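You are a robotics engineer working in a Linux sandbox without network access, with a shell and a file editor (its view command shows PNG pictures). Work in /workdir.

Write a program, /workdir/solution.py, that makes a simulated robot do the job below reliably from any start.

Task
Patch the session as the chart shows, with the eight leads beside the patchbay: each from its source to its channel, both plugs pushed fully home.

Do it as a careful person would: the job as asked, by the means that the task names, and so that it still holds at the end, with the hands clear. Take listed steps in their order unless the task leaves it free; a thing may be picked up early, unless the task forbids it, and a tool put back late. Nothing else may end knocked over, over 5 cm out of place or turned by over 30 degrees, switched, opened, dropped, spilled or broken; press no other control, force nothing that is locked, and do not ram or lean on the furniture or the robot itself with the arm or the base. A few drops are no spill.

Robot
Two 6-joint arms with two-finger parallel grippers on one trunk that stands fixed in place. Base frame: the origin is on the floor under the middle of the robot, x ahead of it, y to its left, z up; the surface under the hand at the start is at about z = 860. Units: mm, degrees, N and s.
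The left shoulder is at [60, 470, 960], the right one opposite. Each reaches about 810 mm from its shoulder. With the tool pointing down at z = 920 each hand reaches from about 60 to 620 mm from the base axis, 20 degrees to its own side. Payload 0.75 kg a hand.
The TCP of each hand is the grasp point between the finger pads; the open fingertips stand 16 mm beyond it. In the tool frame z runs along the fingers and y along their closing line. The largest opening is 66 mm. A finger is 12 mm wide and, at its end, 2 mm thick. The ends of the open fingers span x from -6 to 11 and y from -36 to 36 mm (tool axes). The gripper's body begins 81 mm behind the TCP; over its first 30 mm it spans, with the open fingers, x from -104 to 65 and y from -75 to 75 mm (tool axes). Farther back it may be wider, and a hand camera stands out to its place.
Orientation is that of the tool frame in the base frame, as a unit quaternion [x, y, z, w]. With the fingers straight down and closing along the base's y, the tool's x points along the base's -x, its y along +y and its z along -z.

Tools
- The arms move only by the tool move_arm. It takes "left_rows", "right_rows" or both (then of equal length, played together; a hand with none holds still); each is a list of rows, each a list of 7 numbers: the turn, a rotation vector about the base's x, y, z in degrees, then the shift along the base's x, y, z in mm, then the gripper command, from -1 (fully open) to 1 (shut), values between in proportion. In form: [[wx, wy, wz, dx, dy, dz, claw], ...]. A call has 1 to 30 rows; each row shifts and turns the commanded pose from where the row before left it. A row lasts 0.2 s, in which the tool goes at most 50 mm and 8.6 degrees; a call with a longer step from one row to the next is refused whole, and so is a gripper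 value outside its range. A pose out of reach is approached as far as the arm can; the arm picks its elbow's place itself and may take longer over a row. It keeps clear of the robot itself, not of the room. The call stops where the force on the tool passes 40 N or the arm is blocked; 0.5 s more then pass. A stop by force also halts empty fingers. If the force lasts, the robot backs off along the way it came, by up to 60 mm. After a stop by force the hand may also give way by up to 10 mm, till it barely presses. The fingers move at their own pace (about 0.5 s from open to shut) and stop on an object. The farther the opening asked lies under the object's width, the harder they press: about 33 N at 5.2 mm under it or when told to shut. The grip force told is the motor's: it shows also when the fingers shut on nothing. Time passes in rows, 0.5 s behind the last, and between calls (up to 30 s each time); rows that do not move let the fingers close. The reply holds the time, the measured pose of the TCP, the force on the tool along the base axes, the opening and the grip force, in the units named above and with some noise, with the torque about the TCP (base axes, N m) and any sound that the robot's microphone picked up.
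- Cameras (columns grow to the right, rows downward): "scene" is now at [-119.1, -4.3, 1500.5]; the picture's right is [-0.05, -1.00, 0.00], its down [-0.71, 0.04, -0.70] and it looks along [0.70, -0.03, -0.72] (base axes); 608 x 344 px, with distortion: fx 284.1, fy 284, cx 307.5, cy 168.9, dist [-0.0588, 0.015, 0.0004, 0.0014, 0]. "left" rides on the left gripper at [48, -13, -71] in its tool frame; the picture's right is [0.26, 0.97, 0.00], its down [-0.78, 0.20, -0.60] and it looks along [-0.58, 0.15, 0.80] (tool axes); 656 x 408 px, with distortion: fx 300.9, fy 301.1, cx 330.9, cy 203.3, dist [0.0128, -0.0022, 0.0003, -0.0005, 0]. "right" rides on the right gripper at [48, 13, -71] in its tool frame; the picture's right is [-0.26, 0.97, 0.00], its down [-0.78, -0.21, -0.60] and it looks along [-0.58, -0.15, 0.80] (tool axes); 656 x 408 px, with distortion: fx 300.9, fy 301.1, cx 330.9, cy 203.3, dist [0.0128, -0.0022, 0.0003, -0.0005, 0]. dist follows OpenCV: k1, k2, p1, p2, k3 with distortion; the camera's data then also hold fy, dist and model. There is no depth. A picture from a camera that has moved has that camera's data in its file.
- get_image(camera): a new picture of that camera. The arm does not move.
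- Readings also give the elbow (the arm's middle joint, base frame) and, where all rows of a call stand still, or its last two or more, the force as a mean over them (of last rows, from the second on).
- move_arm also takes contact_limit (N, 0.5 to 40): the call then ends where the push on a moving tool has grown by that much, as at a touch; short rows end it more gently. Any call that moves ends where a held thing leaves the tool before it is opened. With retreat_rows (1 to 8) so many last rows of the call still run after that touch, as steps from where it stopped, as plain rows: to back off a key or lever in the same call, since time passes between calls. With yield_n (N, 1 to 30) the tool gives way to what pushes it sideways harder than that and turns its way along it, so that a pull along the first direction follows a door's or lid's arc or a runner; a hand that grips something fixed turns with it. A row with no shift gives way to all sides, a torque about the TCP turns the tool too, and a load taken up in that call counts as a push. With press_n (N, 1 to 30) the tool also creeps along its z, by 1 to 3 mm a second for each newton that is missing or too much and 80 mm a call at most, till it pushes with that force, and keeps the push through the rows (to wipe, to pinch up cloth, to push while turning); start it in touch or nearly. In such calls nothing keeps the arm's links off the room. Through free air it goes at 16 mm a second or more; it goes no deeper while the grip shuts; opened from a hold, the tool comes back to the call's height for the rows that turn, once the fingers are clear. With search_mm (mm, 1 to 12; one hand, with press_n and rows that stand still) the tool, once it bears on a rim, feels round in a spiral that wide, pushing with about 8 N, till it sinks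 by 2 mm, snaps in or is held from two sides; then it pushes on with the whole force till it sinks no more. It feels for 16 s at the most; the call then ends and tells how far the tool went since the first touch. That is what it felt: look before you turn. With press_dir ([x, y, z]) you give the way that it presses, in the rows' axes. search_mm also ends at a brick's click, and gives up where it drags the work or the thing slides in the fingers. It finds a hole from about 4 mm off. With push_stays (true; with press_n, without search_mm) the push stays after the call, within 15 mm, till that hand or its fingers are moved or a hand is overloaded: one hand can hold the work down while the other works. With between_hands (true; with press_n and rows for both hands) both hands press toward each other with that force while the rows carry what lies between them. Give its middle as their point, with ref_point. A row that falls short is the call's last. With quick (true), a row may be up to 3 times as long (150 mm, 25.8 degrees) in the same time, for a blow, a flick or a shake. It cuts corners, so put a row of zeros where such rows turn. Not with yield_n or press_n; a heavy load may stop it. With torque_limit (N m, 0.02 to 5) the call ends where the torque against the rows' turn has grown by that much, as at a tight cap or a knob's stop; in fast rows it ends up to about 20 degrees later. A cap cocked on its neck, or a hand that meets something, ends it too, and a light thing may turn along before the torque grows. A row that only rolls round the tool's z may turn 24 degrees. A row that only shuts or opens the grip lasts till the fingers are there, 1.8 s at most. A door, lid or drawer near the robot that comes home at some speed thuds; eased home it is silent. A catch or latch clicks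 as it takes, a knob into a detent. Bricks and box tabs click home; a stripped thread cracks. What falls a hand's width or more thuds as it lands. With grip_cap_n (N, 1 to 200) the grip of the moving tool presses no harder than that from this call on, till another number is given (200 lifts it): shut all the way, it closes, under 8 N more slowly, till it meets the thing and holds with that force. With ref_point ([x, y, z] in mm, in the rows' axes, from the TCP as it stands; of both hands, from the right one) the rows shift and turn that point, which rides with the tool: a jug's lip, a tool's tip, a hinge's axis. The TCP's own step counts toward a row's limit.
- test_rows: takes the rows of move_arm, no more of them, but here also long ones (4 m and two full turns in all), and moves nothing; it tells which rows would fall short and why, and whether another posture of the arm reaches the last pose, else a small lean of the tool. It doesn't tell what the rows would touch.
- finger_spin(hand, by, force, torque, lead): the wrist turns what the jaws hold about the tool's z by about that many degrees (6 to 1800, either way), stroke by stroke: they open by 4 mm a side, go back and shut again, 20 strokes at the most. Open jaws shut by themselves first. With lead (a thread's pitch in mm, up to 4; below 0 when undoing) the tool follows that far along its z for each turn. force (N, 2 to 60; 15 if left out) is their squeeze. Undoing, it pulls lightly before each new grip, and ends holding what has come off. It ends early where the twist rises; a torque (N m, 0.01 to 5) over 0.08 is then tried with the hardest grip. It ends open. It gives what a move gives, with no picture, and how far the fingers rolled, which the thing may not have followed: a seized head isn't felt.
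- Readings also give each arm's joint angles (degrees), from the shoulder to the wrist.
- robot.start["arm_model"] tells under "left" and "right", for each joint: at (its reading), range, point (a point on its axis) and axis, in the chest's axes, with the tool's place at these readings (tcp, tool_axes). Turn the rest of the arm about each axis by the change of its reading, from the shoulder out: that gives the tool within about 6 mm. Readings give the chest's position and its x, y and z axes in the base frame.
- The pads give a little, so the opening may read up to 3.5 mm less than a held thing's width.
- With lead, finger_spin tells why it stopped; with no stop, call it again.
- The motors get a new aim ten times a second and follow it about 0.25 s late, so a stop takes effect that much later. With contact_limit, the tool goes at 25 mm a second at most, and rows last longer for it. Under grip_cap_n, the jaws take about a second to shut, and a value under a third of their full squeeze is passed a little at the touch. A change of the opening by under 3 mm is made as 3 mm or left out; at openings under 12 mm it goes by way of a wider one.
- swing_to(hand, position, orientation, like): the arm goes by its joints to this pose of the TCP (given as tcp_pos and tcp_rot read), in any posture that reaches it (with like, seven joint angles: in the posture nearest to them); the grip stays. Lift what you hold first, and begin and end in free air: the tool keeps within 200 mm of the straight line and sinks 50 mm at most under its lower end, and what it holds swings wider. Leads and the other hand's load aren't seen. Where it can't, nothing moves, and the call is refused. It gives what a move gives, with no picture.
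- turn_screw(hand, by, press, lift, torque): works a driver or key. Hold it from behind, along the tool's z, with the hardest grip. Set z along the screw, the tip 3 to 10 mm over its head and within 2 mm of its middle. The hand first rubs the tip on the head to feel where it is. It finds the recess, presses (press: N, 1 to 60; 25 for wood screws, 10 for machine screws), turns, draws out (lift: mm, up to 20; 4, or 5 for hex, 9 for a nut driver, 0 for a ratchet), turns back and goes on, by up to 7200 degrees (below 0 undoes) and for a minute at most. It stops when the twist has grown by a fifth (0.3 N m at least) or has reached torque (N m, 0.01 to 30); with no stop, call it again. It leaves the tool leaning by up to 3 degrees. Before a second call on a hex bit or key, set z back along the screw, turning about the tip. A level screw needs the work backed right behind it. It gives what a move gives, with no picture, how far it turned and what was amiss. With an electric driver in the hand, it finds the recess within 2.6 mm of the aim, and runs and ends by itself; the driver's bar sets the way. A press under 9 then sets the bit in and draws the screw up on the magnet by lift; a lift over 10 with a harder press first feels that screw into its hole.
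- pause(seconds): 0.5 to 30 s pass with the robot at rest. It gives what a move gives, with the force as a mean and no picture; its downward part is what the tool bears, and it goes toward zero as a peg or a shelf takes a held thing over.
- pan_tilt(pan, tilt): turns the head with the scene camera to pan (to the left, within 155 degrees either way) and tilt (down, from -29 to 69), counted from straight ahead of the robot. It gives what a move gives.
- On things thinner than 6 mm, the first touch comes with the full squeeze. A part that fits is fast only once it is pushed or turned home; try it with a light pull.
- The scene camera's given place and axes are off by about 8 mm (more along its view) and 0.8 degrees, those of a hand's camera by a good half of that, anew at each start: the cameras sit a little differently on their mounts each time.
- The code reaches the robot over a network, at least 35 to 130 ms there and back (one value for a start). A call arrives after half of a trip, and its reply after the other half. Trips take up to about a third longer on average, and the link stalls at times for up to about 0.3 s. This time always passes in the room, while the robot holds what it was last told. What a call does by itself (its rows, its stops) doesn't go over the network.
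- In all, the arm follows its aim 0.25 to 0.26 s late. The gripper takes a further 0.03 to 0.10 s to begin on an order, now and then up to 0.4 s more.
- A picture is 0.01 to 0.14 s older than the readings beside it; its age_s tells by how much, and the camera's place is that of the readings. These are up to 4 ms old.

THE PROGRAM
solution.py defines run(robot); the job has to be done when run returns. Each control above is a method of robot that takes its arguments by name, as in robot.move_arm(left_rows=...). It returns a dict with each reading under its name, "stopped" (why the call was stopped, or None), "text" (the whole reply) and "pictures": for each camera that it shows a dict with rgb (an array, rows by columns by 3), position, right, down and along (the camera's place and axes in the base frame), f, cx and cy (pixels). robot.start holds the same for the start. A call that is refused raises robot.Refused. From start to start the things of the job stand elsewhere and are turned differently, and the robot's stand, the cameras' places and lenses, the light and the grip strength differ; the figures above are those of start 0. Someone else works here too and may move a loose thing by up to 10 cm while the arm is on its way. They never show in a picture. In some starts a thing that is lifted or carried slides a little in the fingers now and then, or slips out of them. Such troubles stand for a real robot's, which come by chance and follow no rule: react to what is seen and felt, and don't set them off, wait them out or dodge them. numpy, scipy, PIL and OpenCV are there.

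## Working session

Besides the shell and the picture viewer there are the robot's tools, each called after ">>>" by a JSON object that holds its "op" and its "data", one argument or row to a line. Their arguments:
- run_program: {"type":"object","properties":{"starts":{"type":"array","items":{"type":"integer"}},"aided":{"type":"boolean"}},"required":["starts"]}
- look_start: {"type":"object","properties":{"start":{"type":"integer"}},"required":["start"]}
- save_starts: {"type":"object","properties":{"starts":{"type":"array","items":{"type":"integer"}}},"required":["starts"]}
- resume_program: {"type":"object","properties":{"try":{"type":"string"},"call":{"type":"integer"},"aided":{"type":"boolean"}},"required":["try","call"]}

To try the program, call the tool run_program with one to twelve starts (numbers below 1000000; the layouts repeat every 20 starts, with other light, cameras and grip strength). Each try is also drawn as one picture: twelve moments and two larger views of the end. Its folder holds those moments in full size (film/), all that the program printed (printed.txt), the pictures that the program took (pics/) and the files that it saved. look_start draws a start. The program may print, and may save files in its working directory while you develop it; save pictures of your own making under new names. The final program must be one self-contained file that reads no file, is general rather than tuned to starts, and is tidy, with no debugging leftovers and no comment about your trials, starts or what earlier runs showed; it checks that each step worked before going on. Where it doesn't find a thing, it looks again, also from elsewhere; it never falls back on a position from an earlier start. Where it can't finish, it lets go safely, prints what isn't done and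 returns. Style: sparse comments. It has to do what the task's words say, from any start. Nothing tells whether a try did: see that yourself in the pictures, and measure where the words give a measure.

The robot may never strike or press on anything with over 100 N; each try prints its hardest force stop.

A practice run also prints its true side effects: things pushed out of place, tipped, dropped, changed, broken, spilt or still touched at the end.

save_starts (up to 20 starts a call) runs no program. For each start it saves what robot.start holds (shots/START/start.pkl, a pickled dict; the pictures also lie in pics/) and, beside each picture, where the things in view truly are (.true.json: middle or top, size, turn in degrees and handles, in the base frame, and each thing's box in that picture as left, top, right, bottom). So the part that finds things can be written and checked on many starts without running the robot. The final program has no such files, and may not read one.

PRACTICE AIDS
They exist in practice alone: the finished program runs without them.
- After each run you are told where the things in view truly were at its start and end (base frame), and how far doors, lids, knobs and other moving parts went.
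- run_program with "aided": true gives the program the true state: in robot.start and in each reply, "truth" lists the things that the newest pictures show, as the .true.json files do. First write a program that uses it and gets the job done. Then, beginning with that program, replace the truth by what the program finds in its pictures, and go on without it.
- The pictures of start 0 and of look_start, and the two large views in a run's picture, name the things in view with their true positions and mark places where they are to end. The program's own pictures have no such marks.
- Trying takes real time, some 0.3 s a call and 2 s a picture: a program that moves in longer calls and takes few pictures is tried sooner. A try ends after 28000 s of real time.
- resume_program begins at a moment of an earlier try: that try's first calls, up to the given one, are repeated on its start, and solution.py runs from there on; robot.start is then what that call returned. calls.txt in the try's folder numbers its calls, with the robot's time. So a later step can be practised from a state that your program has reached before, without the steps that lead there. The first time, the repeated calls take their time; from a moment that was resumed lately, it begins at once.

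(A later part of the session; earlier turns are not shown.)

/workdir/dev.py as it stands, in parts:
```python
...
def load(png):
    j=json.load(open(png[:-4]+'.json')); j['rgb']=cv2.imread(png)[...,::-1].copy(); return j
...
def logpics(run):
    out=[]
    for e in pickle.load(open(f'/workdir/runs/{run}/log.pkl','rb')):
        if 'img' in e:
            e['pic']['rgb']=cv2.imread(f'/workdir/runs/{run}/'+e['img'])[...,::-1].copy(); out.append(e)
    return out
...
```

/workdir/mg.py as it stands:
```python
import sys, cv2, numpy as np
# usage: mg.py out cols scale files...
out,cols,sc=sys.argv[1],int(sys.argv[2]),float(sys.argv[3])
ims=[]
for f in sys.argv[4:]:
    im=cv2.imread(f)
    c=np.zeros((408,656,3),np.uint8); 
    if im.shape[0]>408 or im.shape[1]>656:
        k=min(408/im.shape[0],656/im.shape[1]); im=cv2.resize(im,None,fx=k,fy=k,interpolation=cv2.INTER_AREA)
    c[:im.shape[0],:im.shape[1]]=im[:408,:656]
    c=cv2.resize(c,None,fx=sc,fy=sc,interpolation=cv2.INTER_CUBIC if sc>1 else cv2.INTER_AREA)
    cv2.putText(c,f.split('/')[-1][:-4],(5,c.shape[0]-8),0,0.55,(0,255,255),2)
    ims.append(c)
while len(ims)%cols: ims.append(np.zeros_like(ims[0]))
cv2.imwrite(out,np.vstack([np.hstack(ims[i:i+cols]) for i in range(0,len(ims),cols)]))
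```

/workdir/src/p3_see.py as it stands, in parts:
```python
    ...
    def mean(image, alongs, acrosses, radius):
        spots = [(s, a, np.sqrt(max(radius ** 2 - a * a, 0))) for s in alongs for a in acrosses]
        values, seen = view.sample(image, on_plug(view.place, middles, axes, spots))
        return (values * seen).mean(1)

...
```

View /workdir/v/a.png

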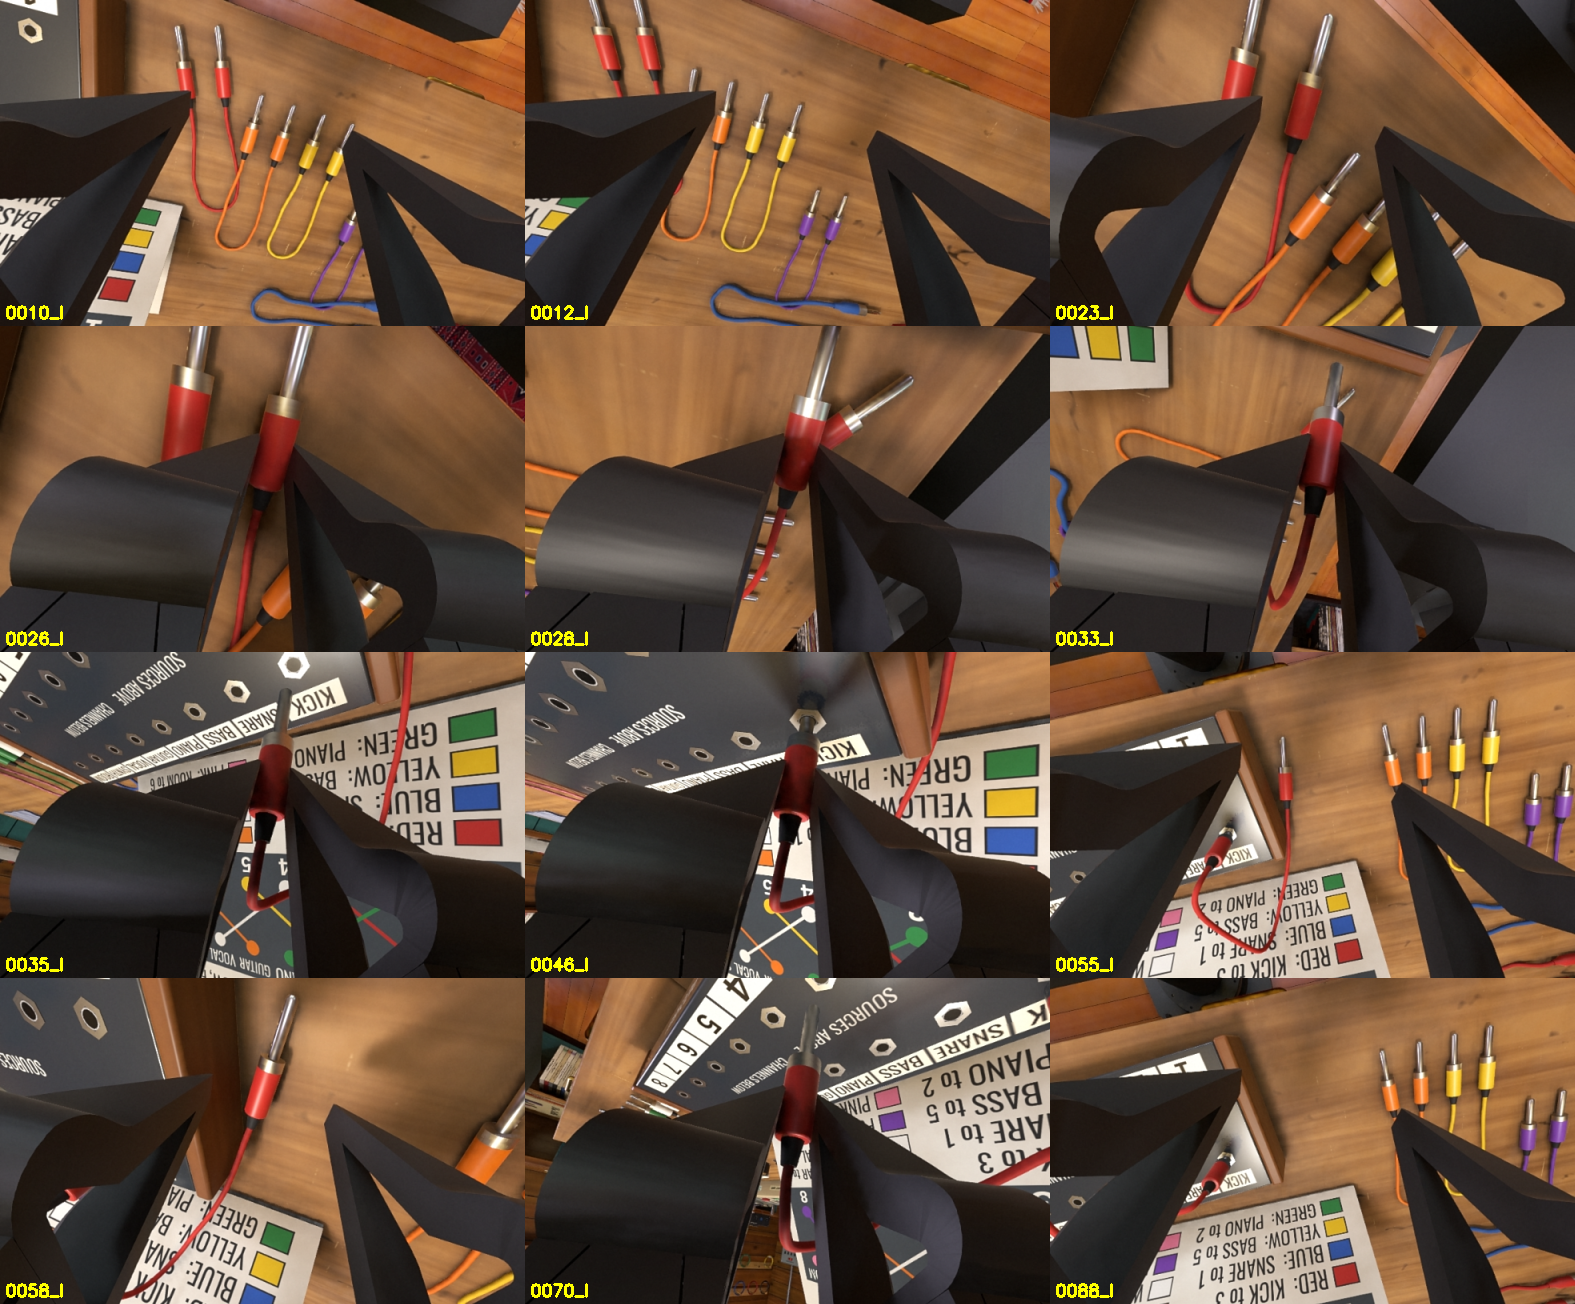

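```bash
cd /workdir && cat t10.py t11.py t8.py; python3 - <<'E'
import pickle
R=pickle.load(open('runs/011_start0/recs.pkl','rb'))
print(len(R),[ (r['kind'],r['file']) for r in R][:8])
for t in R[12]['truth']: print(t)
E
cat shots/0/pics/000_scene.true.json | head -c 1500; for s in 1 3 12; do grep -E "held|plugs red|snap|search|press" runs/011_start$s/log.txt | cut -c1-190; done
```

```text
from dev import *
SIDE={'l':('red','orange','yellow','purple'),'r':('blue','white','green','pink')}
rows=[];ims=[];t0=time.time()
for s in (1,3,4,6,7,8,9,14,16,17,18,19):
    o,yaw,q=find_bay(View(start(s)['pictures']['scene']),910)
    for e in logpics(f'007_start{s}'):
        if '_s_' in e['img']: continue
        v=View(e['pic']); h=e['img'].split('_')[1]; side=1 if h=='l' else -1
        for c in SIDE[h]:
            P=lying_plugs(v,c,[o[0]+20,o[1]+side*330],220,859)
            for k,(m,a,sc,ed) in enumerate(P[:3]):
                rows.append((s,e['img'],c,k,m,a,sc,ed))
                u=v.project(m); K=3
                im=cv2.getRectSubPix(v.rgb,(90,110),(float(round(u[0])-.5),float(round(u[1])-.5))); im=cv2.resize(im,None,fx=2,fy=2,interpolation=cv2.INTER_CUBIC)
                draw_plug(im,v,m,a,2,off=(round(u[0])-45,round(u[1])-55)); cv2.putText(im,'%s %.2f %.2f'%(c[:2],sc,ed),(2,14),0,.5,(255,255,255),1); ims.append((sc*ed,im))
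print(time.time()-t0,len(rows))
import collections
for c in TINTS: print(c,np.sort([r[6]*r[7] for r in rows if r[2]==c]).round(2))
d=[]
for a,b in zip(rows,rows[1:]):
    if a[:3]==b[:3] and b[3]==1 and b[6]*b[7]>.4: d.append((wrap(heading(a[5])-heading(b[5])),np.linalg.norm(a[4]-b[4])-36,a[4][2]-b[4][2]))
print(len(d),np.percentile(np.abs(d),[50,80,95],axis=0))
ims.sort(key=lambda x:x[0]); lo=[i for s,i in ims if s>.2]
tile(lo[:50],10)
# dry run with a fake robot, to catch slips in the code
from dev import *
class Fake:
    Refused=Exception
    def __init__(s,n):
        s.start=start(n); s.r=dict(s.start)
    def move_arm(s,**kw):
        return s.r
H=Hand(Fake(0),'left'); H.expect_bay([371,38,910],4)
for b in range(0,360,30):
    t=time.time(); q=H.joints_for(np.array([0,230,0.]),upright(b,0)); print(b,None if q is None else np.degrees(q),time.time()-t)
H=Hand(Fake(0),'right'); H.expect_bay([371,38,910],4)
for b in range(0,360,30):
    t=time.time(); q=H.joints_for(np.array([0,-230,0.]),upright(b,20)); print(b,None if q is None else np.degrees(q),time.time()-t)
from dev import *
note=lambda *a:None
class R: pass
for s in (0,1,12,17):
    r=R(); r.start=st=start(s); o,yaw,q=find_bay(View(st['pictures']['scene']),910); L=logpics(f'010_start{s}')
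    for h in ('left','right'):
        H=Hand(r,h); H.expect_bay(o,yaw)
        E=[e for e in L if f'_{h[0]}_p' in e['img']]
        vs=[View(e['pic']).at(H.mount.place,H.mount.axes) for e in E]
        sh=mount_shift([View(st['pictures'][h]).at(H.mount.place,H.mount.axes),vs[5],vs[6]],66); print(s,h,sh)
        if sh is not None: H.mount_shift=sh
        for k,i in enumerate([9,8,0,1,2,3,4,5,6,7,10]):
            e=E[i]; H.take_in(e['r']); r.get_image=lambda camera:{'pictures':{h:e['pic']}}
            p0,A0=H.pose(); t=time.time(); H.look(k==0); p1,A1=H.pose()
            print('   ',i,H.marks,p1-p0,np.degrees(turn_of(A1@A0.T)),'%.2f'%(time.time()-t))
        print('  ',H.state[:3]-o,np.degrees(H.state[3])-yaw,np.degrees(H.state[4:10]))
50 [('look', 'im/0008_l.png'), ('look', 'im/0010_l.png'), ('look', 'im/0012_l.png'), ('look', 'im/0017_r.png'), ('look', 'im/0019_r.png'), ('look', 'im/0021_r.png'), ('look', 'im/0023_l.png'), ('look', 'im/0026_l.png')]
{'name': 'red patch lead', 'centre': [344.0, 339.0, 977.0], 'corners': [[340.0, 381.0, 986.0], [342.0, 262.0, 1032.0], [342.0, 262.0, 1032.0], [345.0, 381.0, 967.0]], 'top_z': 1047.0}
{'name': 'red patch plug', 'centre': [343.0, 242.0, 1002.0], 'size': [14.0, 14.0, 72.0], 'yaw': 125.0, 'tilt': 35, 'foot_top_z': [967.0, 1037.0]}
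{'name': 'red patch plug', 'centre': [324.0, 280.0, 868.0], 'size': [14.0, 14.0, 72.0], 'yaw': 165.0, 'tilt': 81, 'foot_top_z': [853.0, 883.0]}
{'name': 'blue patch lead', 'centre': [445.0, -180.0, 863.0], 'corners': [[375.0, -163.0, 866.0], [376.0, -199.0, 866.0], [500.0, -192.0, 862.0], [499.0, -162.0, 862.0]], 'top_z': 867.0}
{'name': 'blue patch plug', 'centre': [339.0, -163.0, 866.0], 'size': [14.0, 14.0, 72.0], 'yaw': 91.0, 'tilt': 90, 'foot_top_z': [857.0, 876.0]}
{'name': 'blue patch plug', 'centre': [340.0, -199.0, 866.0], 'size': [14.0, 14.0, 72.0], 'yaw': 91.0, 'tilt': 90, 'foot_top_z': [857.0, 876.0]}
{'name': 'yellow patch lead', 'centre': [457.0, 444.0, 863.0], 'corners': [[387.0, 462.0, 866.0], [387.0, 426.0, 866.0], [515.0, 429.0, 862.0], [515.0, 459.0, 862.0]], 'top_z': 867.0}
{'name': 'yellow patch plug', 'centre': [351.0, 462.0, 866.0], 'size': [14.0, 14.0, 72.0], 'yaw': 90.0, 'tilt': 90, 'foot_top_z': [857.0, 876.0]}
{'name': 'yellow patch plug', 'centre': [351.0, 426.0, 866.0], 'size': [14.0, 14.0, 72.0], 'yaw': 90.0, 'tilt': 90, 'foot_top_z': [857.0, 876.0]}
{'name': 'green patch lead', 'centre': [457.0, -324.0, 863.0], 'corners': [[387.0, -306.0, 866.0], [387.0, -342.0, 866.0], [511.0, -342.0, 862.0], [515.0, -309.0, 862.0]], 'top_z': 867.0}
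{'name': 'green patch plug', 'centre': [351.0, -306.0, 866.0], 'size': [14.0, 14.0, 72.0], 'yaw': 90.0, 'tilt': 90, 'foot_top_z': [857.0, 876.0]}
{'name': 'green patch plug', 'centre': [351.0, -342.0, 866.0], 'size': [14.0, 14.0, 72.0], 'yaw': 90.0, 'tilt': 90, 'foot_top_z': [857.0, 876.0]}
{'name': 'orange patch lead', 'centre': [457.0, 377.0, 863.0], 'corners': [[387.0, 390.0, 866.0], [387.0, 359.0, 866.0], [516.0, 365.0, 862.0], [515.0, 394.0, 862.0]], 'top_z': 867.0}
{'name': 'orange patch plug', 'centre': [351.0, 390.0, 866.0], 'size': [14.0, 14.0, 72.0], 'yaw': 90.0, 'tilt': 90, 'foot_top_z': [857.0, 876.0]}
{'name': 'orange patch plug', 'centre': [351.0, 355.0, 866.0], 'size': [14.0, 14.0, 72.0], 'yaw': 96.0, 'tilt': 90, 'foot_top_z': [857.0, 876.0]}
{'name': 'white patch lead', 'centre': [455.0, -253.0, 863.0], 'corners': [[384.0, -235.0, 866.0], [385.0, -271.0, 866.0], [509.0, -270.0, 862.0], [513.0, -237.0, 862.0]], 'top_z': 867.0}
{"time_s": 0.0, "things": [{"name": "red patch lead", "centre": [408.0, 325.0, 863.0], "corners": [[336.0, 320.0, 866.0], [347.0, 285.0, 866.0], [464.0, 327.0, 862.0], [455.0, 356.0, 862.0]], "top_z": 867.0, "box": [176, 177, 196, 211]}, {"name": "red patch plug", "centre": [302.0, 308.0, 866.0], "size": [14.0, 14.0, 72.0], "yaw": 110.0, "tilt": 90, "foot_top_z": [857.0, 876.0], "box": [178, 211, 185, 235]}, {"name": "red patch plug", "centre": [313.0, 274.0, 866.0], "size": [14.0, 14.0, 72.0], "yaw": 109.0, "tilt": 90, "foot_top_z": [857.0, 876.0], "box": [193, 207, 200, 231]}, {"name": "blue patch lead", "centre": [445.0, -180.0, 863.0], "corners": [[375.0, -163.0, 866.0], [376.0, -199.0, 866.0], [500.0, -192.0, 862.0], [499.0, -162.0, 862.0]], "top_z": 867.0, "box": [350, 162, 372, 194]}, {"name": "blue patch plug", "centre": [339.0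, -163.0, 866.0], "size": [14.0, 14.0, 72.0], "yaw": 91.0, "tilt": 90, "foot_top_z": [857.0, 876.0], "box": [358, 194, 366, 217]}, {"name": "blue patch plug", "centre": [340.0, -199.0, 866.0], "size": [14.0, 14.0, 72.0], "yaw": 91.0, "tilt": 90, "foot_top_z": [857.0, 876.0], "box": [371, 193, 378, 216]}, {"name": "yellow patch lead", "centre": [457.0, 444.0, 863.0], "corners": [[387.0, 462.0, 866.0], [387.0, 426.0, 866.0], [515.0, 429.0, 862.0], [515.0, 459.0, 862.0]], "top_z": 867.0, "box": [136, 165, 164, 198]}, {"name": "yellow patch plug", "centre": [351.0, 462.0, 866.0], "size": [14.0, 14.0, 72.0], "yaw": 90.0, "tilt": 90, "foot_top_z": [85[10 15]    plugs red [(array([ 24., 242., -44.]), -176, 0.82)]
[12 18]    plugs red [(array([ 22., 208., -43.]), -179, 0.87)]
[23 35]    plugs red [(array([ 27., 241., -46.]), -177, 0.76)]
[26 38]    held [ 6.6  0.  13.8] angle 87.68 side 1.38 q 0.35 tip [-23.7 239.7 -59. ] [([340.0, 217.0, 867.0], 90), ([339.0, 178.0, 866.0], 90)]
[33 48]    held [ 4.   0.2 12.2] angle 20.6 side 1.86 q 0.57 tip [ -1.4 183.9  62.5] [([323.0, 171.0, 1008.0], 34), ([351.0, 175.0, 880.0], 59)]
[35 53]    held [ 3.1  0.1 11.9] angle 33.33 side 0.23 q 0.65 tip [ 20.1 141.3  27.5] [([347.0, 107.0, 972.0], 15), ([363.0, 177.0, 882.0], 56)]
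[37 55]    held [ 2.8  0.2 12.5] angle 34.5 side 0.16 q 0.7 tip [ 28.7 136.    5.8] [([348.0, 107.0, 952.0], 0), ([364.0, 177.0, 882.0], 56)]
[39 56]    held [ 2.3  0.3 13.2] angle 37.23 side -0.18 q 0.65 tip [ 28.9 133.7   6. ] [([349.0, 104.0, 953.0], 1), ([364.0, 177.0, 882.0], 56)]
[41 57]    held [ 0.5  0.9 17.9] angle 49.8 side -1.2 q 0.64 tip [ 24.5 137.6   5.4] [([347.0, 105.0, 953.0], 4), ([364.0, 177.0, 882.0], 56)]
[43 59]    held [ 3.7  0.1 17.3] angle 87.96 side -1.77 q 0.4 tip [  5.3 157.5  15.7] [([346.0, 107.0, 955.0], 16), ([364.0, 177.0, 882.0], 56)]
[45 74] mv l 3 {'press_n': 10, 'search_mm': 6} [349.9 120.6 925.1] F [-1.7  2.   4. ] gap 11.8 33.3 stopped in row 3 (left hand): it sank and bears again, or is held from two sides; the comm
[46 74]    held [-4.3  1.4 11.3] angle 15.13 side -2.09 q 0.03 tip [ 61.3 102.4   2.7] [([360.0, 102.0, 925.0], 71), ([368.0, 179.0, 882.0], 55)]
[47 78] mv l 12 {'press_n': 18, 'yield_n': 2} [350.6 118.7 923.7] F [-5.5  4.5 17.2] gap 11.8 33.3   
[48 79] mv l 12 {'press_n': 24, 'yield_n': 2} [350.7 118.6 924.9] F [-1.6  0.9  2.5] gap 11.8 33.4 stopped in row 4 (left hand): the force on the tool passed its limit at 40 N (the readings 
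[49 82] mv l 12 {'press_n': 30, 'yield_n': 2} [351.1 117.7 925.8] F [1.4 0.6 0.4] gap 11.8 32.9 stopped in row 11 (left hand): the force on the tool passed its limit at 40 N (the readings ar
[50 82]    held [-12.4   0.7  17.4] angle 8.44 side 0.9 q -0.0 tip [68.  92.1 18.1] [([360.0, 98.0, 927.0], 74), ([368.0, 178.0, 882.0], 55)]
[55 90]    plugs red [(array([ 67., 199., -41.]), 97, 0.72)]
    held=job.pick(h,'red',plug); job.in_hand(h,'red',held)
[10 14]    plugs red [(array([ 10., 241., -42.]), -176, 0.72)]
[12 17]    plugs red [(array([ 12., 207., -42.]), -176, 0.5)]
[23 35]    plugs red [(array([ 16., 240., -51.]), -177, 0.74)]
[26 38]    held [ 6.2  0.9 16. ] angle 87.73 side 0.98 q 0.38 tip [-34.3 244.7 -55.7] [([416.0, 296.0, 867.0], 90), ([415.0, 252.0, 866.0], 90)]
[33 48]    held [ 8.8 -1.   6.9] angle 111.27 side -1.41 q 0.35 tip [  6.  157.3 134.1] [([416.0, 242.0, 1028.0], 110), ([416.0, 260.0, 867.0], 89)]
[35 52]    held [11.   0.5  4.4] angle 115.77 side -2.21 q 0.11 tip [ -0.7 127.2  77.7] [([452.0, 186.0, 993.0], 73), ([433.0, 233.0, 868.0], 82)]
[37 54]    held [9.1 0.6 9.1] angle 106.15 side 0.43 q 0.18 tip [ 43.9 131.1  18.2] [([460.0, 185.0, 968.0], 16), ([436.0, 231.0, 868.0], 82)]
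[39 56]    held [ 2.   0.5 21.3] angle 103.2 side -0.89 q 0.28 tip [ 48.1 122.7  43.5] [([446.0, 180.0, 983.0], 1), ([442.0, 228.0, 876.0], 66)]
    job.insert(h,'red',key,held); note('point')
[12 17]    plugs red [(array([ 14., 207., -42.]), -176, 0.88), (array([ 12., 243., -44.]), -177, 0.81)]
[23 35]    plugs red [(array([ 11., 239., -47.]), -179, 0.74), (array([ 11., 202., -47.]), 178, 0.58)]
[26 38]    held [ 8.4 -0.  10.1] angle 94.97 side 0.08 q 0.38 tip [-40.6 243.4 -42.4] [([302.0, 224.0, 867.0], 91), ([301.0, 182.0, 866.0], 90)]
[33 49]    held [ 7.5 -0.   6.8] angle 115.26 side 1.01 q 0.13 tip [  0.1 158.  130.5] [([304.0, 174.0, 1023.0], 118), ([297.0, 171.0, 867.0], 90)]
    job.insert(h,'red',key,held); note('point')
    axes = self.stance(hand, target, held)
```

```bash
cd /workdir && cat > t12.py <<'E'
from dev import *
# colour statistics: wood, label white, per start and camera
for s in (1,3,4,6,7,8,9,14,16,17,18,19):
    L=[e for e in logpics(f'007_start{s}') if '_s_' not in e['img']]
    if s==1: print([e['img'] for e in L])
    out=[]
    for h in 'lr':
        E=[e for e in L if f'_{h}_' in e['img']]
        lg=np.log(np.concatenate([cv2.GaussianBlur(e['pic']['rgb'],(0,0),1).reshape(-1,3)[::7] for e in E]).astype(np.float32)+8)
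        ch=lg[:,[0,2]]-lg[:,[1]]; br=lg.mean(1)
        w=(br>4.9)&(np.abs(ch).max(1)<0.3); wood=(br>4.0)&(ch[:,0]>0.25)&(ch[:,1]<-.25)
        out+=[h,np.median(ch[w],0),round(float(np.median(br[w])),2),'wood',np.median(ch[wood],0),ch[wood].std(0),round(float(np.median(br[wood])),2)]
    print(s,*out)
E
python3 t12.py; python3 mg.py v/a.png 3 0.8 $(ls runs/007_start4/*_[lr]_*.png | head -3) $(ls runs/007_start16/*_[lr]_*.png | tail -3) $(ls runs/007_start9/*_[lr]_*.png | head -3)
```

```text
['im/002_l_side.png', 'im/003_r_side.png', 'im/004_l_in.png', 'im/005_r_in.png', 'im/006_l_out.png', 'im/007_r_out.png']
1 l [ 0.08 -0.12] 5.08 wood [ 0.39 -0.5 ] [0.08 0.13] 4.48 r [ 0.09 -0.12] 5.14 wood [ 0.39 -0.5 ] [0.04 0.08] 4.54
3 l [ 0.1  -0.12] 5.23 wood [ 0.42 -0.48] [0.08 0.15] 4.56 r [ 0.09 -0.08] 5.13 wood [ 0.4  -0.46] [0.07 0.12] 4.46
4 l [ 0.03 -0.02] 5.11 wood [ 0.33 -0.4 ] [0.07 0.12] 4.57 r [ 0.06 -0.06] 5.17 wood [ 0.33 -0.39] [0.03 0.05] 4.61
6 l [ 0.07 -0.03] 5.22 wood [ 0.37 -0.41] [0.06 0.1 ] 4.66 r [ 0.07 -0.06] 5.22 wood [ 0.38 -0.42] [0.05 0.08] 4.65
7 l [ 0.08 -0.03] 5.22 wood [ 0.39 -0.46] [0.06 0.11] 4.55 r [ 0.08 -0.06] 5.21 wood [ 0.36 -0.43] [0.05 0.09] 4.67
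8 l [ 0.1  -0.09] 5.09 wood [ 0.43 -0.52] [0.08 0.17] 4.26 r [ 0.11 -0.07] 5.18 wood [ 0.41 -0.48] [0.07 0.15] 4.48
9 l [ 0.11 -0.15] 5.23 wood [ 0.44 -0.53] [0.08 0.15] 4.54 r [ 0.09 -0.04] 5.21 wood [ 0.4  -0.46] [0.06 0.11] 4.78
14 l [ 0.1  -0.15] 5.09 wood [ 0.42 -0.52] [0.09 0.16] 4.47 r [ 0.06 -0.1 ] 5.25 wood [ 0.35 -0.46] [0.03 0.06] 4.58
16 l [ 0.08 -0.12] 5.13 wood [ 0.41 -0.53] [0.08 0.14] 4.4 r [ 0.12 -0.22] 5.15 wood [ 0.43 -0.63] [0.05 0.11] 4.5
17 l [ 0.08 -0.12] 5.12 wood [ 0.39 -0.5 ] [0.08 0.14] 4.51 r [ 0.14 -0.14] 5.14 wood [ 0.44 -0.53] [0.06 0.12] 4.46
18 l [ 0.1  -0.12] 5.15 wood [ 0.41 -0.49] [0.07 0.12] 4.47 r [ 0.12 -0.11] 5.2 wood [ 0.41 -0.47] [0.05 0.1 ] 4.55
19 l [ 0.07 -0.05] 5.31 wood [ 0.38 -0.46] [0.07 0.12] 4.62 r [ 0.1  -0.06] 5.22 wood [ 0.39 -0.44] [0.04 0.08] 4.62ls: cannot access 'runs/007_start4/*_[lr]_*.png': No such file or directory
ls: cannot access 'runs/007_start16/*_[lr]_*.png': No such file or directory
ls: cannot access 'runs/007_start9/*_[lr]_*.png': No such file or directory
Traceback (most recent call last):
  File "/workdir/mg.py", line 15, in <module>
    cv2.imwrite(out,np.vstack([np.hstack(ims[i:i+cols]) for i in range(0,len(ims),cols)]))
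                    ~~~~~~~~~^^^^^^^^^^^^^^^^^^^^^^^^^^^^^^^^^^^^^^^^^^^^^^^^^^^^^^^^^^^^
ValueError: need at least one array to concatenate
```

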